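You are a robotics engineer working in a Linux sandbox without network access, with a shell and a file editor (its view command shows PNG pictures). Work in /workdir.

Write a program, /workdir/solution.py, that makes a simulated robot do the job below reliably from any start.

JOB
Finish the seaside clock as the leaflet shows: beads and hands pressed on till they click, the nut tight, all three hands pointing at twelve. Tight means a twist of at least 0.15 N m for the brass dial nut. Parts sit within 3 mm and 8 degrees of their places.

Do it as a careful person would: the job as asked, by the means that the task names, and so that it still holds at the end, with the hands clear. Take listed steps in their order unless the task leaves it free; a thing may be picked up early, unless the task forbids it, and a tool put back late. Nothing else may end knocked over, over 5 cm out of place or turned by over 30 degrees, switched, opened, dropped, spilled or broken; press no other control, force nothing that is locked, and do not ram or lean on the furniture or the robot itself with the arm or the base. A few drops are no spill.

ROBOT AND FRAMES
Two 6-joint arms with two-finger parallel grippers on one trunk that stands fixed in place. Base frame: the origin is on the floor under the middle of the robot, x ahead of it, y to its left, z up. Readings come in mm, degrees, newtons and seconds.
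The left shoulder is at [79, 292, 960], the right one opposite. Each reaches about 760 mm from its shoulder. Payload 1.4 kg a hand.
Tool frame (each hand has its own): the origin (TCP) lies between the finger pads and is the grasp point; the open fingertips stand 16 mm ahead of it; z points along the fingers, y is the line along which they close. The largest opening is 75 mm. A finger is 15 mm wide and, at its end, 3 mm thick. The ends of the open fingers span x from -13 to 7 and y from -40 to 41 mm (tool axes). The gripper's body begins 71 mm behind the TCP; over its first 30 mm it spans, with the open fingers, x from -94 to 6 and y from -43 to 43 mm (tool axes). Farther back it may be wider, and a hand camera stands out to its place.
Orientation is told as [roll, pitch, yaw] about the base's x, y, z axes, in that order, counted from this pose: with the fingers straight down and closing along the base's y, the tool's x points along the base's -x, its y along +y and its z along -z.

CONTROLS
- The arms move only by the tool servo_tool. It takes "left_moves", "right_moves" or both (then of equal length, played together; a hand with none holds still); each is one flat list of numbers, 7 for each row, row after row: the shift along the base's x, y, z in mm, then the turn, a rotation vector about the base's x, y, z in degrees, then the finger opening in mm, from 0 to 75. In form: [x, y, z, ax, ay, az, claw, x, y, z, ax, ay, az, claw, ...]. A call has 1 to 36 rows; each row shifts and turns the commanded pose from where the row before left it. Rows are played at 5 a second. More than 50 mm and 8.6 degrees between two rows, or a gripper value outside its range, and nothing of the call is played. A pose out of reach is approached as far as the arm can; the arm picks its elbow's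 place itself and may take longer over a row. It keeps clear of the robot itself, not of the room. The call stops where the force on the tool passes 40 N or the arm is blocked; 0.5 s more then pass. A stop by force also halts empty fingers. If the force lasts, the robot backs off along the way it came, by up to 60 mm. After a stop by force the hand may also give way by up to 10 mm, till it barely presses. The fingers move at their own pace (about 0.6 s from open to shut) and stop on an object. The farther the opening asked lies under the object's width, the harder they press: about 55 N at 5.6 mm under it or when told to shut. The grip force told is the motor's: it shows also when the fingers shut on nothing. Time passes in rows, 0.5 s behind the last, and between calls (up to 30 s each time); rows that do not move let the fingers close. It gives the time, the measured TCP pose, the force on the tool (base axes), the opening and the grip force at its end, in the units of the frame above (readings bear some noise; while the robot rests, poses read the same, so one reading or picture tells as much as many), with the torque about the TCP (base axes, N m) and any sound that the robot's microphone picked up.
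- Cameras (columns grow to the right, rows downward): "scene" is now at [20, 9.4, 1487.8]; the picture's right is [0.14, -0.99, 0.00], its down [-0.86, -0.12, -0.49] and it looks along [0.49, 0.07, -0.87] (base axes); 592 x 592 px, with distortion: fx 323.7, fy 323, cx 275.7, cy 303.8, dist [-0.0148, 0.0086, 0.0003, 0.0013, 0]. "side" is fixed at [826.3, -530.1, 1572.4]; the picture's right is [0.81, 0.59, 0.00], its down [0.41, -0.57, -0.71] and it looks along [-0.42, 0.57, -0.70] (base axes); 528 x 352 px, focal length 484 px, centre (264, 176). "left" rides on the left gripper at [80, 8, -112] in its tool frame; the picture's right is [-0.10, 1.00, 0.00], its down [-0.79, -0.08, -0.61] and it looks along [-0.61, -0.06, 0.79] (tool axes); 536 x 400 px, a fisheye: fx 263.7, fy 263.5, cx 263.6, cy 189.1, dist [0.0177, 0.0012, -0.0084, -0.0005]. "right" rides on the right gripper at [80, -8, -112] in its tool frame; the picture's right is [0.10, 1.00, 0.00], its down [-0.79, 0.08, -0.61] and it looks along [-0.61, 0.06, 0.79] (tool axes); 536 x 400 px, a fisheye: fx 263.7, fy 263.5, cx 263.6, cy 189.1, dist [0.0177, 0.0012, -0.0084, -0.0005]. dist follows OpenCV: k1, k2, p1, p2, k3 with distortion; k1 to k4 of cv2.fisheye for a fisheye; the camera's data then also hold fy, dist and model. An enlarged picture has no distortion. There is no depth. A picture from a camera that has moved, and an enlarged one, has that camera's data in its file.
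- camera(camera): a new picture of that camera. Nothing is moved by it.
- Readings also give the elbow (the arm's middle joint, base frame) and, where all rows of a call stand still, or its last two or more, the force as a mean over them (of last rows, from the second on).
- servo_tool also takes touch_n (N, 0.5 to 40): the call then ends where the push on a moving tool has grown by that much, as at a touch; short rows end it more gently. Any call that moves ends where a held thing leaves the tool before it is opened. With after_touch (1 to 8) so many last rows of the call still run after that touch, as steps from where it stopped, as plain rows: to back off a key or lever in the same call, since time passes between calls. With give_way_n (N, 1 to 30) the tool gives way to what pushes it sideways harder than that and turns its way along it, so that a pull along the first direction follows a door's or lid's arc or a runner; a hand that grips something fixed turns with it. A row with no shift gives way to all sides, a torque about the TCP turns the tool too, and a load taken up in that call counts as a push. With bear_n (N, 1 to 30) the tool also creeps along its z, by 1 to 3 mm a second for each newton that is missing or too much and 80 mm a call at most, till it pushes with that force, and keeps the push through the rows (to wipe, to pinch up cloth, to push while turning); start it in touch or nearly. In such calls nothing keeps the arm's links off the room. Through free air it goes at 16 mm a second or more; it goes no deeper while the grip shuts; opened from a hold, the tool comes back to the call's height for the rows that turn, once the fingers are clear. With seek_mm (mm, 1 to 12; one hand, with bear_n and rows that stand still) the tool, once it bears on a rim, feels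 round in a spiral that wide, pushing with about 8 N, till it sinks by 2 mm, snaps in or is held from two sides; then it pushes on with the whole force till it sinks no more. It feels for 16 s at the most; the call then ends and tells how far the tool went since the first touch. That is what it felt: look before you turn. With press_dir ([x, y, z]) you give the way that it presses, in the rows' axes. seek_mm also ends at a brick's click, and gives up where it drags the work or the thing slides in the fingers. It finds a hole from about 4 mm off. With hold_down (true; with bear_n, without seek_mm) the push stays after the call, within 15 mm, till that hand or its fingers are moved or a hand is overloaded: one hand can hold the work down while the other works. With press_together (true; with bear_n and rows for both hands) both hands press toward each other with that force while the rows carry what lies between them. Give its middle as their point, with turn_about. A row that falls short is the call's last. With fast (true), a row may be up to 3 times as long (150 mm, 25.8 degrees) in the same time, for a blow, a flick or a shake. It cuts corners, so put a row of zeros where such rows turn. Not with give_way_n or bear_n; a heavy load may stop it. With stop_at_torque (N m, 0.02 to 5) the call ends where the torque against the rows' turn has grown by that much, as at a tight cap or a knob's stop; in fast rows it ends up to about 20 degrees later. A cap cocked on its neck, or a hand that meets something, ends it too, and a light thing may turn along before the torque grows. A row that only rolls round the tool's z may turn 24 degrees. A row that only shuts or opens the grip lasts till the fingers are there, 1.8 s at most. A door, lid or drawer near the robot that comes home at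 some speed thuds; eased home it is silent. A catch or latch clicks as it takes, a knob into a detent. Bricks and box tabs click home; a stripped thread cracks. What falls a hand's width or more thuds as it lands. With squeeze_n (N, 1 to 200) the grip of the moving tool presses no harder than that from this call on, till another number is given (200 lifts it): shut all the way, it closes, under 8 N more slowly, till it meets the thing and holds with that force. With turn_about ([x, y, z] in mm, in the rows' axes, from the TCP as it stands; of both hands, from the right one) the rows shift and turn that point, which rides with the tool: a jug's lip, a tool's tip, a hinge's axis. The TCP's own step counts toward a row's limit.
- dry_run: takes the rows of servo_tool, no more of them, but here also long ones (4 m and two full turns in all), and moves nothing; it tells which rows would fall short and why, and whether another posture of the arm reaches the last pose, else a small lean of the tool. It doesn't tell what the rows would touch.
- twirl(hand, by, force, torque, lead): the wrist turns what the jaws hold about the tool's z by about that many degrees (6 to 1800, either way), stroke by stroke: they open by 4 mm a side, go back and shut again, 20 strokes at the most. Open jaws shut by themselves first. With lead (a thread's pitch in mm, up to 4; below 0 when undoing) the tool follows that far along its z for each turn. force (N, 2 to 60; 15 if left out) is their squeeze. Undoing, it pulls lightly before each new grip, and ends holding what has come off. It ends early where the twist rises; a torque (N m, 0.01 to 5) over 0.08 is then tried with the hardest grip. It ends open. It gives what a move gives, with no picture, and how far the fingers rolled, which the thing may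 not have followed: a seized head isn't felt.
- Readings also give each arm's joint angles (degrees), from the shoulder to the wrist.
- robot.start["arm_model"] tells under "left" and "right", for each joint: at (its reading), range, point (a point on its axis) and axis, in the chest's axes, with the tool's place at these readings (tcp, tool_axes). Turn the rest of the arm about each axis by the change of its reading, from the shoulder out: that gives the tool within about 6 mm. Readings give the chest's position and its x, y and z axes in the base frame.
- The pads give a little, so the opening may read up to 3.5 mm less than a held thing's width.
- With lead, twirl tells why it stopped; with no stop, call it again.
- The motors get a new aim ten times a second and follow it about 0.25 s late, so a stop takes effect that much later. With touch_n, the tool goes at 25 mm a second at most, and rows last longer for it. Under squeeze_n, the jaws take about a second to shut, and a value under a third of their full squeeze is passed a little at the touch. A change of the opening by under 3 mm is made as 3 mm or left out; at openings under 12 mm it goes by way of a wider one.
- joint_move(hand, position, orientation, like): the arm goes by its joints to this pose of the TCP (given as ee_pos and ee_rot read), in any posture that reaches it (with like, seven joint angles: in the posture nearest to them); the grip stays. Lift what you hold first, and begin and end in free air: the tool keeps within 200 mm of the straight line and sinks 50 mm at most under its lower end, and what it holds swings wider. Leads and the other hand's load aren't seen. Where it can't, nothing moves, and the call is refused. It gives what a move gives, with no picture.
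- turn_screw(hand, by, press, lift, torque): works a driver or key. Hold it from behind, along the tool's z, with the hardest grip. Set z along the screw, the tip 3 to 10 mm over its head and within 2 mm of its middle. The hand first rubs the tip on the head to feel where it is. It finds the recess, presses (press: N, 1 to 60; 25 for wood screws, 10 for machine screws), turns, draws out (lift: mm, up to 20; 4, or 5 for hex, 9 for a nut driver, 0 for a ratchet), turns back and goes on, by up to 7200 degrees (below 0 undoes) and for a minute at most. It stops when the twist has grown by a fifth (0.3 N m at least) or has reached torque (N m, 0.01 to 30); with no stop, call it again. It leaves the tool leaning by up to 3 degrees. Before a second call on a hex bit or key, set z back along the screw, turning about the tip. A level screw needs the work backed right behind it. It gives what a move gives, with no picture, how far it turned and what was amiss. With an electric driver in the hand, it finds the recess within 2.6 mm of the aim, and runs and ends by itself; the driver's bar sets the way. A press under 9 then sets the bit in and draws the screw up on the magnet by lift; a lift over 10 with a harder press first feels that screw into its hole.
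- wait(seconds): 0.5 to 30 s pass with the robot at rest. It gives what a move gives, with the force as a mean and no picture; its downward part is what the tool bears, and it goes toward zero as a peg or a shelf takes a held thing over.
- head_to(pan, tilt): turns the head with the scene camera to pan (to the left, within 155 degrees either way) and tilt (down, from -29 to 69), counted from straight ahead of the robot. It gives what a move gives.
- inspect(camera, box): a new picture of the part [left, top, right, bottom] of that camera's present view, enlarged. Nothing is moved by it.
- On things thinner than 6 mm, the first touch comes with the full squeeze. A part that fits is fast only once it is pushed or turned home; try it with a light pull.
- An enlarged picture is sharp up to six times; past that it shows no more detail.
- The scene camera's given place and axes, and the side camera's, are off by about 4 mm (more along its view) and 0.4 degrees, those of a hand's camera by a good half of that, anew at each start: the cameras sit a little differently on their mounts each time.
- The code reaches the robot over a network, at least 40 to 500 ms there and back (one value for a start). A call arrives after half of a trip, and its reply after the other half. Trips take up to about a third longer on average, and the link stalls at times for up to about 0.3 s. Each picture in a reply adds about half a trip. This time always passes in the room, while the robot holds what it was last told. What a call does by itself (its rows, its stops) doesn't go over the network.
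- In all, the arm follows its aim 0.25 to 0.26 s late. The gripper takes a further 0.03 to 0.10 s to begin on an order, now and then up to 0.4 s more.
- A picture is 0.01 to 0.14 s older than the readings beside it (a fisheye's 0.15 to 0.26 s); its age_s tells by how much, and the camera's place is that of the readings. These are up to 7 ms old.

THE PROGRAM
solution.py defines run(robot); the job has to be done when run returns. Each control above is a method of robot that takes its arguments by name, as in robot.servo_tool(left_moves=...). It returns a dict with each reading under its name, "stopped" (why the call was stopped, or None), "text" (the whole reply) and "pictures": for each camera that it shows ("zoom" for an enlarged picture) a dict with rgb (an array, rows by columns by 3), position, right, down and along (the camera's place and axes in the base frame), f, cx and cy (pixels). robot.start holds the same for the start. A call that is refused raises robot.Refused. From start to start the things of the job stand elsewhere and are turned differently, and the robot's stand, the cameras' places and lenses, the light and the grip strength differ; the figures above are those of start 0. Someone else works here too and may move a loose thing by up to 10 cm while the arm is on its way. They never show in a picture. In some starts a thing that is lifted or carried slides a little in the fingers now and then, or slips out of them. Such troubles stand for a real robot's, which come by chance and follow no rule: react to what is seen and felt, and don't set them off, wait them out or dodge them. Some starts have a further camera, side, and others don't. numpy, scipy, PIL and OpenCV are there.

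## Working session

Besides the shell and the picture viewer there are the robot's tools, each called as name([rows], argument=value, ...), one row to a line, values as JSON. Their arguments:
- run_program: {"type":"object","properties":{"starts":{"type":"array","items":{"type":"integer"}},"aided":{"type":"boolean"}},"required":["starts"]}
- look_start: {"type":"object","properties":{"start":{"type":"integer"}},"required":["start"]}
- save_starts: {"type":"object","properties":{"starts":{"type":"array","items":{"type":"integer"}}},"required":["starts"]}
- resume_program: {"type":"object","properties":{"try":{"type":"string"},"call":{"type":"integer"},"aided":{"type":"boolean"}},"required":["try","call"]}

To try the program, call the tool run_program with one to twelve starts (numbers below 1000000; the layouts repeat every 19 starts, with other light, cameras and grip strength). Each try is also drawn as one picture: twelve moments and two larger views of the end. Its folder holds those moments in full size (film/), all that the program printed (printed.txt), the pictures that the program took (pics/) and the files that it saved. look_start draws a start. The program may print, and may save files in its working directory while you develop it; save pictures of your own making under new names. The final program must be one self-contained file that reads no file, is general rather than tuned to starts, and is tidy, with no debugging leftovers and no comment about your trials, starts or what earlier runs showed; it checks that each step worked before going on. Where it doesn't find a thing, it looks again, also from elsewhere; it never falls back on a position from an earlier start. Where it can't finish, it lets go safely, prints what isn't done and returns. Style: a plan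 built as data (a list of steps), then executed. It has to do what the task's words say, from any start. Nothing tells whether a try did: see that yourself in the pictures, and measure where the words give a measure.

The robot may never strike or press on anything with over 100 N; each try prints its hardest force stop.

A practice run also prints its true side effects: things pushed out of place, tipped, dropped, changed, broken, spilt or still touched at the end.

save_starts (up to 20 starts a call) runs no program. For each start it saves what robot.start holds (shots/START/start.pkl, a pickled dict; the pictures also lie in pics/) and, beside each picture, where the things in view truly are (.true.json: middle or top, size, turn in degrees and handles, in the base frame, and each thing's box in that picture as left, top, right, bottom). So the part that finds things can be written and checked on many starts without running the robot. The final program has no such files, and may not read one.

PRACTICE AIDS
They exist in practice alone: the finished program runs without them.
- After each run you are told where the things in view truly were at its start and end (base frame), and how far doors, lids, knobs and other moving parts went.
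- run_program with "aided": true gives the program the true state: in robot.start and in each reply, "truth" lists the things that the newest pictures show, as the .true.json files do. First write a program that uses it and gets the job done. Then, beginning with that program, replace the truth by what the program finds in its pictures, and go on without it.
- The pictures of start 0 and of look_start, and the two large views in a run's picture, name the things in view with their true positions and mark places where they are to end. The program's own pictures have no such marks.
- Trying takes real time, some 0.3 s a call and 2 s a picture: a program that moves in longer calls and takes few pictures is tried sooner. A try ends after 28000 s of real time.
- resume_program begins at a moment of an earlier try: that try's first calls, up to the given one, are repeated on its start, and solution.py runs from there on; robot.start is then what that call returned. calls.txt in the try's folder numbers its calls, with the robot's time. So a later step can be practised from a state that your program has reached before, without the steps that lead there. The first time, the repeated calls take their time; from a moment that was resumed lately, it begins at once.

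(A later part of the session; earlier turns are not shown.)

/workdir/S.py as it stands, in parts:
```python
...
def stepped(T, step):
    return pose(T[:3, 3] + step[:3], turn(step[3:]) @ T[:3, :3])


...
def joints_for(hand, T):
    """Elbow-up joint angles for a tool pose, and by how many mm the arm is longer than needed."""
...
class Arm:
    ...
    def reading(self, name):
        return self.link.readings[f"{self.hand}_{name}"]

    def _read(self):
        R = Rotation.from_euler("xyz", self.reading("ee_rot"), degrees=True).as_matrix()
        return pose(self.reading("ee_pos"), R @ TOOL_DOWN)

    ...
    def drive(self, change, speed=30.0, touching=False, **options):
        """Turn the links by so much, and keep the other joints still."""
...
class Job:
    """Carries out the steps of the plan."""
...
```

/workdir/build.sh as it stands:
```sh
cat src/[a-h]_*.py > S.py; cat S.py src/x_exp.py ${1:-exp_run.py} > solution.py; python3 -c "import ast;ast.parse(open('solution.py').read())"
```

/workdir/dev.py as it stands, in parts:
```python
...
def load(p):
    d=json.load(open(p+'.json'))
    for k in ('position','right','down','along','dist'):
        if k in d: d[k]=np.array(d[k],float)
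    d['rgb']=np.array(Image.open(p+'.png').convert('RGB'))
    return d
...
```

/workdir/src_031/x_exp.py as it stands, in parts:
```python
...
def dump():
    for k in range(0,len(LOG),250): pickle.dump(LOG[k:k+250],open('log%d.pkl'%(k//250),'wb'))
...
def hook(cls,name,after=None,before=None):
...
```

```bash
cd /workdir && cat src/h_job.py
```

```text
# --------------------------------------------------------------------- job

# How far a part may be from where it is thought to be: mm along and degrees about x, y and z.
ON_GROUND = np.diag([4.0, 4.0, 0.25, 0.3, 0.3, 5.0])
BY_SIZE = np.diag([8.0, 8.0, 8.0, 0.3, 0.3, 5.0])
IN_HAND = np.diag([0.5, 0.5, 1.5, 2.0, 2.0, 3.0])
ON_POST = np.diag([0.15, 0.15, 3.0, 1.0, 1.0, 5.0])
NUDGES = [(0, 0), (0, 0), (0, 0), (0.9, 0), (-0.9, 0), (0, 0.8), (0, -0.8), (1.7, 0), (-1.7, 0), (0, 0)]
LIGHT_PUSH = 3.0
PUSHES = [(6, 9, 12, 16), (9, 16, 20, 24), (12, 20, 27, 31)]
SEATED, CLICKED = 2.4, 0.35
ASKEW = 8.0
NUT_PUSH = 10.0
# The twist asked for, and room for the wrist's own friction.
TIGHT = 0.15 + 0.1
ATTEMPTS = 8


def station(arm, outward, reach, z, tilt):
    """A tool pose on an arm's own side, at this bearing and distance from its foot."""
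    heading = outward if arm.hand == "left" else -outward
    return pose([*(SHOULDER[arm.hand] + level(heading) * reach)[:2], z], attitude(heading, tilt))


class Job:
    """Carries out the steps of the plan."""

    def __init__(self, robot):
        self.link = Link(robot)
        self.arms = [Arm(self.link, hand) for hand in HANDS]
        self.arm, self.load, self.dial, self.bench = None, None, None, None
        self.scene, self.scene_error, self.fumbles = None, None, 0

    # Getting ready

    def prepare(self):
        for arm in self.arms:
            self.use(arm)
            arm.move(station(arm, 10, 240, 930, 10))
            arm.measure_mount()
        self.use(None)
        self.find_dial()
        for arm in self.arms:
            self.use(arm)
            self.calibrate()
        misses = [difference(T, forward(arm.hand, q)) for arm in self.arms for q, T, _ in arm.sightings]
        self.bench = Bench(self.dial, np.mean(misses, 0))

    def use(self, arm):
        """Make this arm the working one; the other gets out of its way and out of the scene camera's."""
        if self.arm not in (None, arm):
            self.arm.travel(station(self.arm, 35, 190, 1000, 5))
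        self.arm = arm

    def find_dial(self):
        for head in (None, (0, 60), (20, 55), (-20, 55), (0, 45)):
            if head:
                self.link.call("head_to", pan=head[0], tilt=head[1])
            wide = self.link.wide("scene")
            rough = spot_dial(wide)
            if rough is None and not self.dial:
                continue
            rough = apply(inverse(self.scene_error), self.dial.centre) if rough is None else rough
            self.scene, view = wide.T, self.link.enlarge("scene", wide.T, rough, 115)
            if self.dial:
                view.T = self.scene_error @ view.T
                if self.dial.follow(view, rough):
                    return
                continue
            told = view.T
            try:
                self.dial = Dial(view, rough)
            except Trouble:
                continue
            self.scene_error = view.T @ inverse(told)
            return
        raise Trouble("the dial is not to be seen")

    def calibrate(self):
        """Learn the arm's errors by sighting the dial from a fan of poses."""
        arm, side = self.arm, 1 if self.arm.hand == "left" else -1
        bearing, distance = radial(arm.hand, self.dial.centre)
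        arm.claw = 75.0
        for reach, height, tilt, aside, glance in (
                (min(distance - 20, 480), 110, 15, 0, 0), (max(distance - 230, 280), 120, 25, 0, 0),
                (min(distance - 40, 430), 90, 10, 0, 25), (min(distance - 40, 420), 110, 15, 25, -25),
                (300, 110, 20, 40, -35), (325, 65, -22, 0, 0)):
            point = SHOULDER[arm.hand] + level(bearing + side * aside) * reach
            arm.move(pose([*point[:2], DIAL_Z + height], attitude(bearing + side * glance, tilt)))
            arm.sight(self.dial, settled=False)
        if len(arm.sightings) < 3:
            raise Trouble(f"the {arm.hand} camera does not show the dial")

    # Looking

    def sight(self):
        if not self.arm.sight(self.dial):
            raise Trouble("the dial is not where it was")
        self.bench.update()

    def scene_view(self, point, radius):
        view = self.link.enlarge("scene", self.scene, apply(inverse(self.scene_error), point), radius)
        view.T = self.scene_error @ view.T
        return view

    def scene_tiles(self, xs, ys):
        self.use(None)
        points = apply(self.bench.frame, level_grid(xs, ys, 757).reshape(-1, 3))
        return [Finder(self.scene_view(point, 125), point, self.bench.ground) for point in points]

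    def peer_at(self, point, kind):
        """Take in what lies round a point, with a hand's camera."""
        ways = [Way(strain(arm, self.bench, T, 60), arm, None, T) for arm in self.arms
                for heading in headings_for(arm, point, 35) for tilt in (-28, -16, -4, 8, 20, 32)
                for T in (pinned(point, np.array([x, 0, 75]), attitude(heading, tilt)) for x in (-25, 25))
                if self.bench.in_sight(point, (T @ arm.mount)[:3, 3])]
        way = cheapest(ways)
        if way.cost == np.inf:
            return
        self.use(way.arm)
        self.arm.claw = 75.0
        if self.arm.can_travel(way.goal):
            self.arm.travel(way.goal)
            finder = Finder(self.arm.look(point, 110), point, self.bench.ground)
            parts = [part for part in finder.everything(90, [kind]) if part.kind is kind]
            self.bench.note(parts, finder.view.eye, sure=True)

    def searches(self, kind):
        """Ever wider looks for a kind of part."""
        for ys in ((-360, -180, 0, 160, 300), (-520, 480)):
            tiles = self.scene_tiles((-125, 50), ys)
            for leaning in ([], [kind]):
                parts = [part for tile in tiles for part in tile.everything(125, leaning)]
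                yield self.bench.note(parts, tiles[0].view.eye)
        doubtful = [middle_of(part) for part in self.bench.loose if part.score < SURE and part.kind.shape is kind.shape]
        sweep = apply(self.bench.frame, level_grid((-200, -70, 60), np.arange(-420, 421, 120), 755).reshape(-1, 3))
        for point in [*doubtful, *np.maximum(sweep, [178, -np.inf, 0])]:
            yield self.peer_at(point, kind)

    def find(self, step):
        """The handiest loose part for a step."""
        def bother(part):
            return level_distance(middle_of(part), foot) + 3 * lean_of(part) - 300 * part.score

        foot = apply(self.dial.T, step.post.foot)
        for _ in itertools.chain([None], self.searches(step.kind)):
            parts = [part for part in self.bench.loose if part.kind is step.kind]
            if parts:
                return min(parts, key=bother)
        raise Trouble(f"no {step.kind.name} is to be seen")

    def refit(self, part, doubt, reach):
        """A part as the hand's camera shows it, near where it is thought to be."""
        hub, middle = part.kind.shape.hub, middle_of(part)
        view = self.arm.look(middle, hub.radius + reach + 4)
        coarse, fine, ray, fits = Edges(view, middle, 3), Edges(view, middle, 8), unit(middle - view.eye), []
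        for span in (0.6, reach):
            T = nearest_along_sight(coarse.search(hub, part.T, span)[1], view.eye, part.T, doubt)
            T = fine.refine(hub, T, doubt)
            # With the fingers at its sides, a part shows its true size only face on.
            if doubt is not BY_SIZE and abs(ray @ T[:3, 2]) < 0.85:
                T = nearest_along_sight(T, view.eye, part.T, doubt)
            fits.append(Part(part.kind, T, (coarse.score(hub, T) + fine.score(hub, T)) / 2))
        return max(fits, key=lambda fit: (fit.score * (0.4 + colour_score(view, fit.kind, fit.T))
                                          - 0.02 * np.linalg.norm(np.cross(middle_of(fit) - middle, ray))))

    def with_blade(self, part, span):
        """A part, turned about its axis by up to span to where the hand's camera shows its blade, if it has one."""
        shape = part.kind.shape
        if shape.round:
            return part
        middle = apply(part.T, shape.blade[-1] * 0.4 * (span < 90))
        edges = Edges(self.arm.look(middle, shape.blade[-1, 0] * (0.6 + span / 300)), middle, 5)
        T = part.T
        for spins, droops in ((np.arange(-span, span, 1.0), [0]), (np.arange(-3, 3.1, 0.25), range(-4, 5, 2))):
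            poses = [T @ pose([0, 0, 0], turn([0, droop, spin])) for spin in spins for droop in droops]
            T = max(poses, key=lambda T: edges.search(shape, T, 0.15)[0])
        return part._replace(T=T)

    def gauge(self, part, trust):
        """A loose part, seen anew; its apparent size also tells how high the hand truly is."""
        seen, eye = self.refit(part, BY_SIZE, 5), self.arm.camera[:3, 3]
        if seen.score < 0.45 and not self.bench.in_sight(middle_of(part), eye):
            return part
        if seen.score < SHOWS:
            raise Trouble(f"the {part.kind.name} is not where it was")
        shift = trust * np.clip(middle_of(part) - middle_of(seen), -8, 8) * UP
        self.arm.correct(shift)
        return seen._replace(T=at_height(shifted(seen.T, shift), part.kind.shape.middle, eye, middle_of(part)[2]))

    def identify(self, part, view):
        """What a close picture shows at the place of a part, or None."""
        shape, middle = part.kind.shape, middle_of(part)
        finder = Finder(view, middle, self.bench.ground, 3 if shape.round else 6, part.T[:3, 2])
        kinds = [kind for kind in KINDS if kind.shape is shape]
        seen = finder.recognise(middle, kinds, 16, least=SHOWS)
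        if seen is None or seen.score < SURE or not lies_flat(part):
            seen = finder.recognise(middle, kinds, 16, True, least=SHOWS)
        return seen

    def examine(self, part):
        """Look closely at a loose part; gives what truly lies there, or None."""
        view = self.arm.look(middle_of(part), part.kind.shape.radius + 24)
        seen = self.identify(part, view)
        if seen is None:
            return self.bench.dismiss(part)
        seen = self.with_blade(seen._replace(T=self.refit(seen, BY_SIZE, 2).T), 10)
        self.bench.forget(part)
        self.bench.note([seen], view.eye, sure=True)
        return self.bench.rested(seen, view.eye)

    def on_post(self, step):
        """The step's part if it is on its post, or None."""
        self.sight()
        shape, seat = step.kind.shape, self.dial.T @ step.pose
        low = -5.0 if step.fastening == "screw" else 0.0
        view = self.arm.look(seat[:3, 3], shape.radius + 12 + step.post.ledges[0] - step.seat)
        edges = Edges(view, seat[:3, 3], 3)
        poses = [shifted(seat, UP * z) for z in np.arange(low - 1, step.post.ledges[0] - step.seat + 1, 0.4)]
        T = max(poses, key=lambda T: edges.search(shape.hub, T, 0.6)[0] * (0.5 + colour_score(view, step.kind, T)))
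        part = self.refit(Part(step.kind, T, 0.0), ON_POST, 1.5)
        shows = min(part.score, colour_score(view, step.kind, T)) > SHOWS
        return part if shows and step.gap(part) > low - 4 else None

    # Handling

    @property
    def carried(self):
        return self.load._replace(T=self.arm.tool @ self.load.T)

    def check_load(self, has_travelled=False):
        """See how the part sits in the fingers by now; tells whether it shows.

        It may slide or tip on the way. On its post, a wide search could take the part under it for it.
        """
        seen = self.refit(self.carried, IN_HAND, 6 if has_travelled else 2)
        if self.arm.opening < 4:
            raise Trouble(f"the {seen.kind.name} has slipped from the fingers")
        if has_travelled and seen.score < SHOWS + 0.05:
            middle, across = middle_of(self.carried), self.arm.tool[:3, 1]
            tipped = [self.carried._replace(T=pinned(middle, middle, turn(across * angle)) @ self.carried.T)
                      for angle in (-30, -15, 15, 30)]
            best = max((self.refit(part, IN_HAND, 6) for part in tipped), key=lambda fit: fit.score)
            seen = best if best.score > seen.score + 0.15 else seen
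        if seen.score > SHOWS:
            self.load = as_held(seen, self.arm.tool)
        return seen.score > SHOWS

    def shut_on(self, part, grip):
        """Shut the fingers; lightly where they catch only an edge, from which a hard grip would shoot the part off."""
        squeeze = 200 if grip.is_full(part) else 15
        if abs(self.arm.grip(0, rows=2, squeeze_n=squeeze) + 1.5 - grip.width(part)) > 3.5:
            self.fumbles += 1
            raise Trouble(f"the fingers did not shut on the {part.kind.name}")
        self.fumbles = 0

    def approach(self, part, way):
        """Bring the open fingers over a loose part; gives it as seen from there, or None if it lies otherwise."""
        self.use(way.arm)
        self.arm.claw = 2 * part.kind.shape.radius + 2.5 * FINGER_ROOM
        above = shifted(way.grip.on(part), 28 * UP)
        eye = (above @ self.arm.mount)[:3, 3]
        ahead = next((x for x in range(0, 60, 5) if self.bench.past_base(middle_of(part), eye + [x, 0, 0])), 0)
        lookout = shifted(above, [ahead, 0, 0])
        if not self.arm.can_travel(lookout, way.grip.on(part)):
            return None
        self.arm.travel(lookout)
        found = self.examine(part)
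        if found is None:
            self.arm.failed_poses.append(above)
        return self.gauge(found, 0.9) if found and found.kind is part.kind and alike(found, part) else None

    def drag(self, part, rake):
        """Draw a part out of a tight place, with the fingertips following the ground."""
        arm, start = self.arm, behind(part, rake.pull)
        arm.grip(0)
        arm.move(shifted(rake.on(part), 4 * UP), speed=6)
        arm.settle(rake.on(part), rake.point, within=1.0, height=1.5)
        arm.sink(rake.point, 5)
        arm.press(rake.point, LIGHT_PUSH)
        spare = part.kind.shape.height - 4.5
        arm.trace([shifted(arm.tool, step + UP * min(self.bench.ground(start + step) + spare - rake.floor, 0))
                   for step in np.outer(np.linspace(0.06, 1, 16), rake.pull)], rake.point, LIGHT_PUSH, speed=2.5)
        arm.press(rake.point, 0)
        self.withdraw()
        arm.grip(70, rows=3)
        self.bench.forget(part)
        self.examine(part._replace(T=shifted(part.T, 0.65 * rake.pull)))

    def pick(self, part, grip):
        """Take up a loose part. A pinch goes as deep as the place lets it."""
        arm, found = self.arm, part
        deeper = -UP * (grip.pinch or 0) * min(1.2 + self.fumbles, 3)
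        arm.claw = grip.width(part) + FINGER_ROOM
        arm.move(shifted(grip.on(part), 16 * UP), speed=10)
        arm.move(shifted(grip.on(part), 2 * UP), speed=6)
        for _ in range(4):
            arm.settle(shifted(grip.on(part), deeper), grip.point, within=0.9, height=0.7, tries=4)
            part = self.gauge(part, 0.7)
            miss = apply(arm.tool, grip.point) - apply(grip.on(part), grip.point) - deeper
            if np.hypot(*miss[:2]) < 2 and abs(miss[2]) < 1.2:
                break
        self.shut_on(part, grip)
        self.load = as_held(self.refit(part, ON_GROUND, 3), arm.tool)
        self.bench.forget(found)
        arm.move(shifted(arm.tool, 14 * UP), speed=5)

    def let_go(self):
        self.load = None
        self.arm.grip(min(self.arm.opening + FINGER_ROOM, 75.0), rows=2)

    def withdraw(self):
        self.arm.move(shifted(self.arm.tool, np.clip(TRAVEL_Z + 10 - self.arm.tool[2, 3], 0, 22) * UP), speed=8)

    def put_down(self, taker):
        """Lay the held part on a free spot, as nearly upright as the wrist allows."""
        arm, way = self.arm, way_to_rest(self.arm, self.bench, self.load, taker)
        if way.cost == np.inf:
            raise Trouble(f"there is no room to put the {self.load.kind.name} down")
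        goal = resting(self.load, way.grip.axes, way.goal)
        arm.travel(shifted(goal, 12 * UP), higher=max(goal[2, 3] - way.goal[2] - 20, 0))
        self.check_load(has_travelled=True)
        arm.move(resting(self.load, way.grip.axes, way.goal), speed=4)
        part = self.carried
        self.let_go()
        self.withdraw()
        if part.kind.shape.round or lies_flat(part):
            self.examine(part)

    def fetch(self, step):
        """Get a part for the step into the fingers, turning it over or passing it to the other arm as needed."""
        relay_cost = 4.0
        for _ in range(14):
            part = self.find(step)
            way, taker = way_to_fetch(self.arms, self.bench, part, step, relay_cost)
            if way.cost == np.inf or self.fumbles > 2 * lies_flat(part) and not way.grip.is_full(part):
                way = min(way_to_drag(self.arms, self.bench, part), way, key=lambda way: way.cost == np.inf)
            if way.cost == np.inf:
                self.bench.dismiss(part)
                continue
            part = self.approach(part, way)
            if part and isinstance(way.grip, Rake):
                self.fumbles = 0
                self.drag(part, way.grip)
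            elif part:
                self.pick(part, way.grip)
                if way.goal is not None:
                    return
                self.put_down(taker)
                relay_cost *= 2
        raise Trouble(f"the {step.kind.name} cannot be got into a grip that fits")

    def is_down(self, step, ledges):
        """Whether the held part has gone over its post. How far it is from the camera is known least well."""
        T, seat = self.carried.T, self.dial.T @ step.pose
        likely = nearest_along_sight(T, self.arm.camera[:3, 3], shifted(seat, UP * step.gap(self.carried)), IN_HAND)
        return (likely[2, 3] - seat[2, 3] < max(0.5 * ledges[-1], 2.6) and np.linalg.norm(likely - T) < 5
                and level_distance(likely[:3, 3], seat[:3, 3]) < step.kind.shape.bore + 0.4)

    def ledge_under_load(self, step, ledges):
        """The ledge of the post on which the held part bears; this also tells how the part sits in the hand."""
        height, T = step.gap(self.carried), self.carried.T
        ledge = ledges[np.argmin(np.abs(ledges - height))]
        if abs(ledge - height) < 4 and level_distance(T[:3, 3], apply(self.dial.T, step.post.foot)) < 6:
            rests = at_height(T, np.zeros(3), self.arm.camera[:3, 3], T[2, 3] + ledge - height)
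            self.load = as_held(self.load._replace(T=rests), self.arm.tool)
        return ledge

    def feel(self):
        """Let the held part bear lightly on what is under it, and see where it is."""
        self.arm.press(self.load.T[:3, 3], LIGHT_PUSH)
        self.sight()
        self.check_load()

    def thread(self, step):
        """Lower the held part over its post, down to its seat or till it clicks, and let go of it."""
        arm, way = self.arm, way_to_seat(self.arm, self.bench, self.load, step)
        if way.cost == np.inf:
            raise Trouble(f"{step.post.name} is out of reach in this grip")
        ledges = np.array([z - step.seat for z in step.post.ledges if z > step.seat + 2])
        ledge, pushes = ledges[0], list(PUSHES)

        def over(offset):
            return shifted(self.dial.T @ way.goal @ inverse(self.load.T), offset)

        arm.travel(over(UP * (ledge + 14)))
        self.sight()
        shows = self.check_load(has_travelled=True)
        self.load = as_held(self.with_blade(self.carried, 30), arm.tool)
        fits = shows and way_to_seat(arm, self.bench, self.load, step).cost < np.inf
        for nudge in NUDGES:
            if not fits or strain(arm, self.bench, over(4 * UP), 2 * step.kind.shape.radius) > way.cost + 12:
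                raise Trouble(f"the {step.kind.name} has shifted in the fingers")
            point = self.load.T[:3, 3]
            slant = arm.sinking(point)[0]
            hover = UP * ledge - 2.5 * slant + turn([0, 0, tool_heading(arm.hand, arm.tool)]) @ [*nudge, 0]
            arm.settle(over(hover), point, within=1.0, height=1.0, slant=slant, tries=4)
            self.sight()
            arm.settle(over(hover), point, within=0.35, height=1.2, slant=slant)
            arm.sink(point, 6.5)
            if ledge > 6.5:
                arm.drive(arm.joints_to(over(0 * UP))[0] - arm.links, speed=3, touching=True)
            self.feel()
            down = self.is_down(step, ledges)
            if down and step.fastening == "click" and not self.press_home(pushes.pop(0)):
                down = False
                self.feel()
            ledge = self.ledge_under_load(step, ledges)
            arm.press(point, 0)
            if down or self.clicked:
                return self.let_go()
            if not pushes:
                if step.kind.shape.through:
                    # An open hub looks alike from both sides, and clicks only the right way up.
                    self.load = self.load._replace(T=step.kind.shape.flipped(self.load.T))
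                raise Trouble(f"the {step.kind.name} does not click")
            arm.move(shifted(arm.tool, 3 * UP), speed=3)
        raise Trouble(f"the {step.kind.name} does not go over {step.post.name}")

    # Making fast

    @property
    def clicked(self):
        return "snap" in self.link.heard

    def press_home(self, forces):
        """Push the held part down ever harder, unless it slides off; tells whether it clicked."""
        start = self.carried.T[:3, 3]
        for force in itertools.takewhile(lambda _: not self.clicked, forces):
            self.arm.press(self.load.T[:3, 3], force)
            if level_distance(self.carried.T[:3, 3], start) > 2 + force / 8:
                break
        return self.clicked

    def seated(self, step):
        """The step's part, once it is seen or heard to be on its seat."""
        part = self.on_post(step)
        if part and step.gap(part) < SEATED:
            return part
        if not self.clicked:
            raise Trouble(f"the {step.kind.name} does not sit on {step.post.name}")
        return Part(step.kind, self.dial.T @ step.pose, 0.0)

    def take_again(self, part, grip):
        """Shut the fingers on a part that is on its post; gives the part as they hold it."""
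        if not any(self.arm.settle(grip.on(part), grip.point, within=slack, height=0.8 * slack, tries=6)
                   for slack in (1.0, 1.2, 1.5)):
            raise Trouble(f"the fingers do not get round the {part.kind.name}")
        self.shut_on(part, grip)
        return as_held(part, self.arm.tool)

    def turned(self, angles):
        """The tool's pose, turned clockwise about the arbor by each of these angles."""
        axis = self.dial.centre
        return [pinned(axis, axis, turn([0, 0, -angle])) @ self.arm.tool for angle in angles]

    def stroke(self, point, sweep):
        """Turn the held nut by this angle or till it is tight; gives the greatest twist that it took."""
        arm, first = self.arm, tool_heading(self.arm.hand, self.arm.tool)
        poses, twist = self.turned(np.arange(3, sweep + 1, 3)), 0.0
        arm.press(point, NUT_PUSH)
        try:
            arm.trace(poses, point, NUT_PUSH, stop_at_torque=TIGHT)
        except Stopped:
            self.sight()
            poses = self.turned(np.arange(2, min(sweep - first + tool_heading(arm.hand, arm.tool), 50), 2))
            arm.press(point, NUT_PUSH)
            for T in itertools.takewhile(lambda _: twist < TIGHT + 0.1, poses):
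                arm.trace([T], point, NUT_PUSH)
                twist = max(twist, arm.reading("wrist_torque")[2])
        arm.press(point, 0)
        self.let_go()
        return twist

    def screw(self, step):
        """Turn the nut down onto the collar, stroke by stroke, till it is tight."""
        part = self.seated(step)
        _, arm, grip, sweep = widest_stroke(self.arms, self.bench, part)
        self.use(arm)
        arm.claw = grip.width(part) + FINGER_ROOM
        arm.travel(shifted(grip.on(part), 4 * UP))
        for _ in range(3600 // sweep):
            twist = self.stroke(self.take_again(self.seated(step), grip).T[:3, 3], sweep)
            if twist > TIGHT and self.seated(step).T[2, 3] < DIAL_Z + COLLAR.shape.height + 0.8:
                return
            headings = np.linspace(tool_heading(arm.hand, arm.tool), grip.heading, 12)
            arm.trace([shifted(grip._replace(heading=heading).on(part), 2 * UP) for heading in headings])
        raise Trouble("the nut does not get tight")

    # Whole steps

    def resume(self, step):
        """Seat a part that an earlier attempt left on its post; tells whether there is one."""
        part = Part(step.kind, self.dial.T @ step.pose, 0.0)
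        for height in (step.post.ledges[0] - step.seat + 14, 12):
            way = way_to_reach(self.arms, self.bench, part)
            self.use(way.arm)
            self.arm.claw = 75.0
            self.arm.travel(shifted(way.grip.on(part), UP * height))
            part = self.on_post(step)
            if self.clicked or part is None or step.gap(part) < (CLICKED if step.fastening == "click" else SEATED):
                return self.clicked or part is not None
            part = self.with_blade(part, 180)
        self.arm.claw = way.grip.width(part) + FINGER_ROOM
        self.load = self.take_again(part, way.grip)
        self.withdraw()
        self.thread(step)
        return True

    def carry_out(self, step, again):
        """Do a step of the plan; gives the part in the dial's frame, as it is seen afterward."""
        if not (again and self.resume(step)):
            self.link.heard = ""
            self.fetch(step)
            self.thread(step)
        if step.fastening == "screw":
            self.screw(step)
        self.withdraw()
        if not step.kind.shape.round:
            self.arm.grip(72, rows=3)
        part = as_held(self.with_blade(self.seated(step), 40), self.dial.T)
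        self.bench.fitted.append(part)
        self.bench.update()
        return part

    def recover(self):
        """Get the working hand clear and empty, and look at the bench anew."""
        arm = self.arm
        if arm:
            if self.clicked or not self.load or arm.opening < 4:
                self.let_go()
            self.withdraw()
        if self.bench:
            self.use(None)
            self.find_dial()
            self.bench.empty_spots.clear()
            next(self.searches(None))
        if self.load:
            self.use(arm)
            self.put_down(arm)

    def persist(self, action):
        """Do something, and again after setting things right where it goes wrong."""
        for attempt in range(ATTEMPTS):
            try:
                if attempt:
                    self.recover()
                return action(attempt > 0)
            except Trouble:
                if attempt == ATTEMPTS - 1:
                    raise


def run(robot):
    job, undone = Job(robot), list(PLAN)
    try:
        job.persist(lambda _: job.prepare())
        for step in PLAN:
            part = job.persist(lambda again: job.carry_out(step, again))
            if step.kind.shape.round or abs(heading_of(part.T[:, 0])) < ASKEW:
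                undone = [other for other in undone if other is not step]
        job.persist(lambda _: job.use(None))
    except Trouble as trouble:
        print(f"Stopped: {trouble}.")
        with suppress(Trouble):
            job.recover()
            job.use(None)
    print(f"Not done: {'; '.join(map(str, undone))}." if undone else "The clock is finished.")
```

```bash
cd /workdir && cat > t45.py <<'E'
import pickle,numpy as np
from S import *
np.set_printoptions(suppress=True,linewidth=200,precision=2)
R=pickle.load(open('runs/033_start157/noise.pkl','rb'))
for k in (0,1,2):
    rows=[r for r in R if r[0] in(k,k+10)]
    print('pose',k)
    for r in rows:
        q,sp=joints_for('right',r[1])
        print(r[0],q,'%.1f'%sp,np.array(r[2]),np.array(r[3]))
E
python3 t45.py
```

```text
pose 0
0 [-5.09 35.46 60.11 49.48 24.95 52.93] 41.6 [ -5.1  35.4   0.   60.2  49.4  65.1 -52.9] [ 232.  -315.1 1174.8]
0 [-5.14 35.33 60.17 49.76 24.94 53.92] 41.7 [ -5.1  35.4   0.   60.   49.9  65.  -54. ] [ 232.  -315.1 1174.8]
0 [-5.13 35.37 60.19 49.82 24.91 54.93] 41.8 [ -5.1  35.4   0.   60.1  49.9  65.  -55. ] [ 232.  -315.1 1174.8]
0 [-5.1  35.31 60.29 49.82 24.95 55.85] 41.9 [ -5.1  35.4   0.   60.1  50.   65.1 -55.9] [ 232.  -315.1 1174.8]
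0 [-5.11 35.37 60.03 50.57 25.01 56.93] 41.5 [ -5.1  35.4   0.   60.   50.6  65.  -56.9] [ 232.  -315.1 1174.8]
0 [-5.1  35.37 60.   50.63 24.98 57.98] 41.4 [ -5.1  35.4   0.   60.   50.6  65.  -58. ] [ 232.  -315.1 1174.8]
0 [-5.09 35.32 59.7  51.26 24.93 59.02] 40.9 [ -5.1  35.4   0.   59.6  51.3  65.  -59. ] [ 232.  -315.1 1174.8]
0 [-5.09 35.39 58.46 52.58 24.97 60.06] 38.8 [ -5.1  35.3   0.   58.6  52.4  65.  -60.1] [ 232.  -315.1 1174.8]
0 [-5.05 35.36 57.91 53.4  24.89 61.08] 37.8 [ -5.1  35.3   0.   58.   53.4  65.  -61.1] [ 232.  -315.1 1174.8]
0 [-4.99 35.43 57.5  54.24 24.91 61.85] 37.1 [ -5.   35.4   0.   57.7  54.1  65.1 -61.8] [ 232.  -315.1 1174.8]
0 [-5.08 35.32 57.13 55.01 24.84 62.85] 36.5 [ -5.1  35.3   0.   57.1  55.1  65.1 -62.9] [ 232.  -315.1 1174.8]
0 [-5.01 35.34 55.88 56.08 24.9  63.83] 34.5 [ -5.   35.3   0.   55.9  56.1  65.1 -63.9] [ 232.  -315.1 1174.8]
0 [-5.03 35.31 54.8  57.19 24.92 64.85] 32.7 [ -5.   35.3   0.   54.8  57.2  65.1 -64.8] [ 232.  -315.1 1174.8]
0 [-5.12 35.25 53.71 58.29 24.92 66.09] 31.0 [ -5.1  35.3   0.   53.6  58.3  65.  -66.1] [ 232.  -315.1 1174.8]
10 [-5.11 35.44 53.15 58.94 24.97 66.32] 30.2 [ -5.1  35.3   0.   53.4  58.7  65.1 -66.3] [ 232.  -315.1 1174.8]
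10 [-5.11 35.44 53.15 58.94 24.97 66.32] 30.2 [ -5.1  35.3   0.   53.4  58.7  65.1 -66.3] [ 232.  -315.1 1174.8]
10 [-5.11 35.44 53.15 58.94 24.97 66.32] 30.2 [ -5.1  35.3   0.   53.4  58.7  65.1 -66.3] [ 232.  -315.1 1174.8]
pose 1
1 [-19.35   9.06 100.15  70.59  -0.2    0.75] 139.8 [-19.4   9.1   0.  100.1  70.6  90.2  -0.8] [ 117.9 -320.2 1221. ]
1 [-19.5    9.08 100.05  70.66  -0.19   1.7 ] 139.5 [-19.5   9.1   0.  100.1  70.6  90.2  -1.7] [ 117.7 -321.  1221. ]
1 [-19.66   9.05 100.07  70.67  -0.19   2.76] 139.5 [-19.7   9.1   0.  100.1  70.6  90.2  -2.7] [ 117.7 -321.  1221. ]
1 [-19.58   9.04 100.07  70.77  -0.19   3.68] 139.6 [-19.6   9.1   0.  100.1  70.7  90.2  -3.7] [ 117.7 -321.  1221. ]
1 [-19.5    9.07 100.07  70.75  -0.19   4.9 ] 139.5 [-19.5   9.1   0.  100.1  70.8  90.2  -4.9] [ 117.7 -321.  1221. ]
1 [-19.66   9.08 100.05  70.75  -0.19   6.06] 139.5 [-19.7   9.1   0.  100.1  70.7  90.2  -6. ] [ 117.7 -321.  1221. ]
1 [-19.55   9.08 100.03  70.77  -0.19   7.25] 139.4 [-19.6   9.1   0.  100.1  70.7  90.2  -7.3] [ 117.7 -321.  1221. ]
1 [-19.64   9.06 100.08  70.74  -0.18   8.24] 139.6 [-19.6   9.1   0.  100.1  70.7  90.2  -8.2] [ 117.7 -321.  1221. ]
1 [-19.53   9.07 100.06  70.84  -0.2    9.13] 139.5 [-19.5   9.1   0.  100.1  70.8  90.2  -9.2] [ 117.7 -321.  1221. ]
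1 [-19.62   9.09 100.04  70.94  -0.21  10.12] 139.4 [-19.6   9.1   0.  100.1  70.9  90.2 -10.1] [ 117.7 -321.  1221. ]
1 [-19.54   9.08 100.04  70.94  -0.22  11.24] 139.5 [-19.5   9.1   0.  100.1  70.9  90.2 -11.3] [ 117.7 -321.  1221. ]
1 [-19.62   9.08 100.01  70.96  -0.22  12.22] 139.4 [-19.6   9.1   0.  100.1  70.9  90.2 -12.2] [ 117.7 -321.  1221. ]
1 [-19.5    9.07 100.03  70.95  -0.22  13.1 ] 139.4 [-19.5   9.1   0.  100.1  70.9  90.2 -13.1] [ 117.7 -321.  1221. ]
1 [-19.61   9.09 100.06  70.9   -0.22  14.01] 139.5 [-19.6   9.1   0.  100.1  70.9  90.2 -14. ] [ 117.7 -321.  1221. ]
11 [-19.61   9.09 100.06  70.9   -0.22  14.01] 139.5 [-19.6   9.1   0.  100.1  70.9  90.2 -14. ] [ 117.7 -321.  1221. ]
11 [-19.61   9.09 100.06  70.9   -0.22  14.01] 139.5 [-19.6   9.1   0.  100.1  70.9  90.2 -14. ] [ 117.7 -321.  1221. ]
11 [-19.61   9.09 100.06  70.9   -0.22  14.01] 139.5 [-19.6   9.1   0.  100.1  70.9  90.2 -14. ] [ 117.7 -321.  1221. ]
pose 2
2 [ -0.    42.4   40.06  39.65  -9.85 -18.84] 13.5 [ 0.  42.4  0.  40.  39.7 99.9 18.9] [ 258.1 -299.9 1155.2]
2 [  0.14  42.71  38.71  40.14  -9.8  -18.07] 12.2 [ 0.1 42.6  0.  38.9 40.1 99.8 18.1] [ 259.1 -300.  1154. ]
2 [  0.14  42.76  37.95  40.61  -9.89 -17.21] 11.5 [ 0.1 42.8  0.  37.8 40.7 99.9 17.2] [ 259. -299. 1154.]
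2 [  0.16  42.85  36.69  41.27  -9.84 -16.3 ] 10.3 [ 0.2 42.9  0.  36.7 41.3 99.8 16.3] [ 260.  -299.1 1152.9]
2 [  0.16  43.07  35.58  41.68  -9.8  -15.22] 9.3 [ 0.2 42.9  0.  35.9 41.5 99.8 15.2] [ 260.  -299.1 1152.9]
2 [  0.13  43.51  33.24  42.71  -9.73 -14.29] 7.4 [ 0.1 43.5  0.  33.2 42.7 99.7 14.3] [ 262.1 -299.  1151.3]
2 [  0.04  44.97  29.67  44.21  -9.36 -12.94] 5.0 [ 0.  45.   0.  29.6 44.3 99.4 12.9] [ 267.  -300.1 1147. ]
2 [  0.05  46.04  27.19  45.11  -9.47 -11.99] 3.5 [ 0.  45.9  0.  27.4 45.  99.4 12. ] [ 270. -300. 1144.]
2 [ -0.04  46.81  24.38  46.25  -9.14 -10.89] 2.2 [ 0.  46.7  0.  24.7 46.  99.2 10.9] [ 272.  -299.9 1141.1]
2 [ 0.1  49.21 18.16 49.28 -9.   -9.8 ] 0.4 [ 0.1 49.5  0.  17.6 49.6 99.1  9.8] [ 281.1 -300.1 1131. ]
2 [-0.03 49.54 17.16 49.82 -8.78 -8.57] 0.2 [ 0.  49.5  0.  17.3 49.7 98.8  8.6] [ 281.1 -300.  1132. ]
2 [ 0.09 48.71 19.41 48.69 -8.63 -7.89] 0.6 [ 0.1 48.9  0.  19.  48.9 98.6  7.9] [ 279.1 -300.1 1133.9]
2 [ 0.03 48.16 21.73 47.41 -8.54 -7.04] 1.2 [ 0.  47.9  0.  22.2 47.2 98.6  7.1] [ 276.  -299.9 1137. ]
2 [ 0.09 49.68 17.41 49.26 -8.66 -6.22] 0.3 [ 0.1 49.7  0.  17.3 49.3 98.6  6.2] [ 281.1 -299.9 1131. ]
12 [ 0.09 50.16 16.41 49.79 -8.66 -6.22] 0.1 [ 0.1 49.7  0.  17.3 49.3 98.6  6.2] [ 281.1 -299.9 1131. ]
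12 [ 0.09 50.16 16.41 49.79 -8.66 -6.22] 0.1 [ 0.1 49.7  0.  17.3 49.3 98.6  6.2] [ 281.1 -299.9 1131. ]
12 [ 0.09 50.16 16.41 49.79 -8.66 -6.22] 0.1 [ 0.1 49.7  0.  17.3 49.3 98.6  6.2] [ 281.1 -299.9 1131. ]
```

```bash
cd /workdir && ls runs/033_start157 && head -c 1500 runs/033_start157/calls.txt; ls runs/031_start157 | head -20; ls runs | tail -20
```

```text
calls.txt
film
film.png
log.txt
noise.pkl
pics
printed.txt
solution.py
1 3.4 s servo_tool
2 4.3 s servo_tool
3 5.3 s servo_tool
4 6.4 s servo_tool
5 7.4 s servo_tool
6 8.4 s servo_tool
7 9.3 s servo_tool
8 10.3 s servo_tool
9 11.3 s servo_tool
10 12.3 s servo_tool
11 13.3 s servo_tool
12 14.3 s servo_tool
13 15.2 s servo_tool
14 16.2 s servo_tool
15 17.2 s servo_tool
16 18.0 s servo_tool
17 18.8 s servo_tool
18 19.5 s servo_tool
19 23.7 s servo_tool
20 24.7 s servo_tool
21 25.7 s servo_tool
22 26.6 s servo_tool
23 27.6 s servo_tool
24 28.6 s servo_tool
25 29.6 s servo_tool
26 30.6 s servo_tool
27 31.5 s servo_tool
28 32.5 s servo_tool
29 33.5 s servo_tool
30 34.5 s servo_tool
31 35.4 s servo_tool
32 36.4 s servo_tool
33 37.4 s servo_tool
34 38.2 s servo_tool
35 39.0 s servo_tool
36 39.7 s servo_tool
37 43.5 s servo_tool
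38 44.5 s servo_tool
39 45.5 s servo_tool
40 46.5 s servo_tool
41 47.5 s servo_tool
42 48.5 s servo_tool
43 49.4 s servo_tool
44 50.4 s servo_tool
45 51.4 s servo_tool
46 52.4 s servo_tool
47 53.3 s servo_tool
48 54.3 s servo_tool
49 55.3 s servo_tool
50 56.4 s servo_tool
51 57.4 s servo_tool
52 58.3 s servo_tool
53 59.0 s servo_tool
54 59.8 s servo_tool
calls.txt
film
film.png
log.txt
log0.pkl
log1.pkl
pics
printed.txt
sights.pkl
solution.py
030_start22
030_start40
030_start41
030_start59
030_start60
031_start134
031_start135
031_start136
031_start137
031_start138
031_start140
031_start144
031_start147
031_start148
031_start149
031_start155
031_start157
032_start138
032_start157
033_start157
```

```bash
cd /workdir && grep -n -A32 '^GO' runs/032_start157/log.txt | cut -c1-260 | head -90
```

```text
29:GO
30-right Grip(heading=76.53954467122821, tilt=30, pinch=None) 100 (array([22.8, 61.6, 52.6, 46.4, 25.2, 52.7]), np.float64(29.289195392466866))
31-every row is in reach
32-right hand would fall short: row 1 (row 1: joint 4 at its end (1 is at the shoulder); short by 847.0 mm and 0.0 degrees; no clear posture reaches the last pose from here)
33-time_s: 69.3
34-left_ee_pos: [206.0, 409.0, 1001.6]
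35-left_ee_rot: [0.6, -7.3, 32.4]
36-left_force: [1.4, 0.2, 1.1]
37-left_wrist_torque: [0.05, 0.02, 0.0]
38-left_grip_width: 74.9
39-left_grasp_force: 0.0
40-left_joint angles: [-35.8, -16.5, 0.0, 112.9, 76.3, 90.2, -3.3]
41-left_elbow: [15.1, 268.1, 1213.2]
42-right_ee_pos: [558.0, -47.6, 808.7]
43-right_ee_rot: [-1.0, -31.4, 80.1]
44-right_force: [-0.5, 0.0, 1.8]
45-right_wrist_torque: [-0.05, 0.02, -0.03]
46-right_grip_width: 60.0
47-right_grasp_force: 0.0
48-right_joint angles: [22.8, 62.5, 0.0, 50.0, 48.3, 64.6, -52.6]
49-right_elbow: [294.0, -200.9, 1081.9]
50-right joints allow a turn about the tool's z of: [170.0, -60.0]
51-chest position: [0.1, -0.1, 960.0]
52-chest axes: [[1.0, 0.0, 0.0], [0.0, 1.0, 0.0], [0.0, 0.0, 1.0]]
53-head pan, tilt: [-8.8, 57.2]
54-sight 18 True [ 0.5 -0.2  0.1 -0.6  0.1  0.1] 
55- drive [ 0.    0.   -1.26  1.95 -0.58  0.  ] moved [ 0.27 -0.12 -0.73  1.71 -0.67  0.23] lead [ 0.14  0.12 -0.65  0.34 -0.26 -0.23] sag [-0.04  0.   -0.32  0.14 -0.01  0.  ]
56- drive [ 0.    0.   -0.34  0.    0.   -0.3 ] moved [-0.1  -0.02  0.13 -0.61  0.03 -0.3 ] lead [ 0.1   0.02 -0.62  0.61 -0.03 -0.29] sag [ 0.    0.   -0.28  0.    0.   -0.06]
57- drive [ 0.    0.   -0.47  0.68  0.    0.  ] moved [-0.03  0.1  -0.26  0.37  0.02  0.03] lead [ 0.03 -0.1  -0.52  0.37 -0.02 -0.03] sag [ 0.    0.   -0.13  0.19  0.    0.  ]
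58- drive [ 0.    0.    0.    0.    0.   -0.09] moved [-0.02 -0.16 -0.35  0.43 -0.05 -0.02] lead [ 0.02  0.16  0.35 -0.43  0.05 -0.29] sag [ 0.    0.    0.    0.    0.   -0.06]
59- drive [ 0.    0.    0.    0.   -0.18 -0.45] moved [-0.09  0.06 -0.16  0.15  0.02 -0.25] lead [ 0.09 -0.06  0.16 -0.15 -0.34 -0.33] sag [ 0.    0.    0.    0.   -0.12 -0.13]
60- drive [0.   0.   0.3  0.   0.   0.79] moved [ 0.23 -0.09  0.53  0.29  0.01  1.07] lead [ 0.14  0.09  0.34 -0.29 -0.01  0.13] sag [-0.03  0.   -0.14  0.    0.   -0.11]
61-settle False 6 [-2.4 -1.2 -0.8] sag 0.6
```

```bash
cd /workdir && sed -n 55,110p runs/032_start157/log.txt | cut -c1-230
```

```text
 drive [ 0.    0.   -1.26  1.95 -0.58  0.  ] moved [ 0.27 -0.12 -0.73  1.71 -0.67  0.23] lead [ 0.14  0.12 -0.65  0.34 -0.26 -0.23] sag [-0.04  0.   -0.32  0.14 -0.01  0.  ]
 drive [ 0.    0.   -0.34  0.    0.   -0.3 ] moved [-0.1  -0.02  0.13 -0.61  0.03 -0.3 ] lead [ 0.1   0.02 -0.62  0.61 -0.03 -0.29] sag [ 0.    0.   -0.28  0.    0.   -0.06]
 drive [ 0.    0.   -0.47  0.68  0.    0.  ] moved [-0.03  0.1  -0.26  0.37  0.02  0.03] lead [ 0.03 -0.1  -0.52  0.37 -0.02 -0.03] sag [ 0.    0.   -0.13  0.19  0.    0.  ]
 drive [ 0.    0.    0.    0.    0.   -0.09] moved [-0.02 -0.16 -0.35  0.43 -0.05 -0.02] lead [ 0.02  0.16  0.35 -0.43  0.05 -0.29] sag [ 0.    0.    0.    0.    0.   -0.06]
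 drive [ 0.    0.    0.    0.   -0.18 -0.45] moved [-0.09  0.06 -0.16  0.15  0.02 -0.25] lead [ 0.09 -0.06  0.16 -0.15 -0.34 -0.33] sag [ 0.    0.    0.    0.   -0.12 -0.13]
 drive [0.   0.   0.3  0.   0.   0.79] moved [ 0.23 -0.09  0.53  0.29  0.01  1.07] lead [ 0.14  0.09  0.34 -0.29 -0.01  0.13] sag [-0.03  0.   -0.14  0.    0.   -0.11]
settle False 6 [-2.4 -1.2 -0.8] sag 0.6
stiction [0.16, 0.7, 0.43, 0.24, 0.25, 0.21]
sight 19 True [ 0.3  0.   0.1 -0.   0.   0.1] 
settle True 0 [-0.7  0.1  0.4] sag -0.2
stiction [0.16, 0.7, 0.43, 0.24, 0.25, 0.21]
sight 20 True [-0.4  0.1 -0.4 -0.   0.  -0. ] 
 drive [ 0.    0.    0.47 -0.53  0.19  0.  ] moved [ 0.32  0.06 -0.11  0.04 -0.01 -0.02] lead [ 0.09 -0.06  0.81 -0.59  0.33  0.02] sag [-0.07  0.    0.35 -0.34  0.11  0.  ]
 drive [ 0.    0.    0.46 -0.47  0.19  0.  ] moved [-0.12 -0.05  0.46 -0.18  0.41  0.11] lead [ 0.12  0.05  0.58 -0.48  0.17 -0.11] sag [ 0.    0.    0.   -0.17 -0.13  0.  ]
 drive [0. 0. 0. 0. 0. 1.] moved [-0.05  0.03 -0.07  0.03  0.03  0.96] lead [ 0.05 -0.03  0.07 -0.03 -0.03  0.23] sag [0.   0.   0.   0.   0.   0.02]
settle True 3 [-0.5  0.   0.2] sag 0.3
stiction [0.13, 0.7, 0.58, 0.36, 0.25, 0.21]
sight 21 True [ 0.2 -0.1 -0.1  0.1 -0.   0. ] 
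 drive [ 0.    0.    0.64 -0.63  0.    0.  ] moved [ 0.17  0.05  0.73 -0.67  0.07  0.07] lead [ 0.15 -0.05  0.52 -0.33 -0.07 -0.07] sag [ 0.02  0.   -0.05  0.03  0.    0.  ]
settle True 1 [-0.4 -0.2 -0.8] sag -0.2
stiction [0.14, 0.7, 0.56, 0.35, 0.25, 0.21]
sight 22 True [-0.3  0.  -0.1 -0.1  0.   0. ] 
 drive [0.   0.   0.26 0.   0.   0.4 ] moved [ 0.23  0.01  0.59  0.06 -0.04  0.69] lead [ 0.12 -0.01  0.34 -0.06  0.04  0.1 ] sag [-0.02  0.   -0.2   0.    0.   -0.17]
 drive [ 0.    0.    0.   -0.71  0.   -0.87] moved [-0.09  0.1  -0.28 -0.15  0.01 -1.  ] lead [ 0.09 -0.1   0.28 -0.58 -0.01 -0.2 ] sag [ 0.    0.    0.   -0.34  0.    0.02]
 drive [ 0.    0.    0.   -0.28  0.    0.  ] moved [-0.07 -0.03 -0.62 -0.11 -0.01  0.06] lead [ 0.07  0.03  0.62 -0.42  0.01 -0.06] sag [ 0.   0.   0.  -0.1  0.   0. ]
 drive [0.   0.   0.47 0.   0.   0.  ] moved [ 0.12 -0.    0.69 -0.14 -0.01 -0.12] lead [0.14 0.   0.39 0.14 0.01 0.12] sag [ 0.01  0.   -0.13  0.    0.    0.  ]
 drive [0.   0.   0.   0.   0.   0.36] moved [-0.02  0.04 -1.08  0.62 -0.02  0.42] lead [ 0.02 -0.04  1.08 -0.62  0.02  0.22] sag [0.   0.   0.   0.   0.   0.02]
 drive [0.   0.   0.7  0.   0.   0.45] moved [-0.04 -0.08  0.84  0.01  0.02  0.29] lead [ 0.04  0.08  0.42 -0.01 -0.02  0.27] sag [ 0.    0.   -0.08  0.    0.    0.09]
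settle False 6 [-1.2 -0.6 -0.2] sag 0.3
stiction [0.13, 0.7, 0.47, 0.35, 0.25, 0.21]
sight 23 True [ 0.2 -0.2  0.5  0.1 -0.   0. ] 
 drive [ 0.   0.   0.   0.   0.  -0.1] moved [ 0.19  0.04 -0.09  0.39  0.1  -0.01] lead [ 0.14 -0.04  0.09 -0.39 -0.1  -0.33] sag [ 0.01  0.    0.    0.    0.   -0.11]
 drive [ 0.    0.    0.34 -0.78  0.   -0.2 ] moved [-0.08  0.02  0.89 -1.19  0.05 -0.4 ] lead [ 0.08 -0.02  0.25 -0.18 -0.05 -0.21] sag [ 0.    0.   -0.33  0.25  0.    0.07]
 drive [ 0.    0.   -0.53  0.36  0.    0.  ] moved [-0.07 -0.07 -1.48  1.29 -0.05  0.03] lead [ 0.07  0.07  0.15 -0.26  0.05 -0.03] sag [ 0.    0.    0.57 -0.56  0.    0.  ]
 drive [ 0.    0.    0.94 -0.89  0.    0.  ] moved [ 0.12 -0.1   1.07 -0.83 -0.03 -0.12] lead [ 0.15  0.1   0.19 -0.14  0.03  0.12] sag [ 0.02  0.   -0.07 -0.04  0.    0.  ]
settle True 4 [-0.8 -0.2  0.2] sag 0.2
stiction [0.14, 0.7, 0.23, 0.12, 0.25, 0.25]
sight 24 True [-0.1  0.  -0.5 -0.1  0.  -0. ] 
 drive [ 0.    0.    0.46 -0.34  0.    0.29] moved [ 0.18  0.06  0.06 -0.32  0.01  0.35] lead [ 0.15 -0.06  0.49 -0.13 -0.01  0.23] sag [ 0.01  0.    0.24 -0.02  0.   -0.04]
 drive [ 0.    0.    0.    0.48 -0.18  0.  ] moved [-0.03  0.13 -0.53  1.23 -0.32  0.06] lead [ 0.03 -0.13  0.53 -0.21 -0.24 -0.06] sag [ 0.    0.    0.   -0.45  0.03  0.  ]
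 drive [ 0.    0.    0.52 -0.96  0.   -0.47] moved [-0.09  0.02 -0.01 -0.47  0.03 -0.73] lead [ 0.09 -0.02  0.55 -0.28 -0.03 -0.19] sag [ 0.    0.    0.32 -0.29  0.    0.1 ]
 drive [ 0.    0.    0.5  -0.48  0.    0.  ] moved [ 0.04  0.06  0.62 -0.92  0.09  0.03] lead [ 0.18 -0.06  0.28  0.09 -0.09 -0.03] sag [ 0.06  0.   -0.08  0.27  0.    0.  ]
settle True 4 [ 1.   0.4 -0.8] sag 0.3
stiction [0.14, 0.7, 0.33, 0.09, 0.25, 0.25]
sight 25 True [ 0.   0.2  0.3 -0.1 -0.  -0. ] 
settle True 0 [0.5 0.7 0.5] sag -0.2
stiction [0.14, 0.7, 0.33, 0.09, 0.25, 0.25]
sight 26 True [-0.2 -0.  -0.2  0.   0.  -0. ] 
 drive [0.   0.   0.23 0.   0.   0.59] moved [ 0.29  0.01  0.6  -0.07 -0.11  0.76] lead [ 0.08 -0.01  0.09  0.07  0.11  0.19] sag [-0.05  0.   -0.22  0.    0.   -0.1 ]
 drive [ 0.    0.   -0.36  0.    0.   -0.22] moved [-0.11  0.02 -0.89  0.22  0.05 -0.37] lead [ 0.11 -0.02  0.06 -0.22 -0.05 -0.22] sag [0.   0.   0.32 0.   0.   0.03]
 drive [ 0.    0.    0.54 -0.33  0.   -0.25] moved [-0.03  0.12  0.89 -0.01  0.04 -0.29] lead [ 0.03 -0.12  0.01 -0.22 -0.04 -0.22] sag [ 0.    0.   -0.21 -0.19  0.    0.03]
 drive [ 0.    0.   -0.62  0.    0.    0.28] moved [-0.07 -0.05 -0.66  0.04  0.07  0.44] lead [ 0.07  0.05 -0.13 -0.04 -0.07  0.2 ] sag [ 0.    0.    0.02  0.    0.   -0.04]
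settle True 4 [-0.2  0.   0.3] sag 0.0
stiction [0.12, 0.7, 0.15, 0.09, 0.25, 0.23]
drive [ 0.   -1.04 -3.06  4.11  0.    0.  ] moved [ 0.14 -0.99 -2.42  3.37  0.09 -0.14] lead [ 0.16 -0.77 -0.41  0.39 -0.09  0.14] sag [ 0.04 -0.06 -0.39  0.44  0.    0.  ]
END call 106 cpu 12
```

```bash
cd /workdir && cat > exp_noise.py <<'E'
def _run(robot):
    j=Job(robot); J[0]=j; arm=j.arms[1]; R=[]; C=[arm._read()]; tag=[-1]
    def rec(r,b,link,c,**k):
        for row in np.reshape(k['right_moves'],(-1,7)): C[0]=stepped(C[0],row[:6])
        R.append((tag[0],arm._read(),arm.reading('joint angles'),C[0],arm.q+arm.lead,r['stopped']))
    hook(Link,'call',rec)
    rng=np.random.default_rng(0)
    for k,q in enumerate(([-5,35,60,50,25,52],[-20,10,100,70,0,0],[0,42,45,40,-10,-20])):
        tag[0]=k
        arm.drive(np.array(q,float)-arm.links)
        for n in range(8):
            arm.drive(np.array([0,0,0,0,0,1.0]))
        tag[0]=k+10
        for n in range(25):
            arm.drive(rng.normal(0,.6,6)*(rng.random(6)<.4)*[1,0,1,1,1,1])
    pickle.dump(R,open('noise.pkl','wb'))
E
cat exp_run.py exp_noise.py > exp2.py; sh build.sh exp2.py && echo ok
```

```text
ok
```

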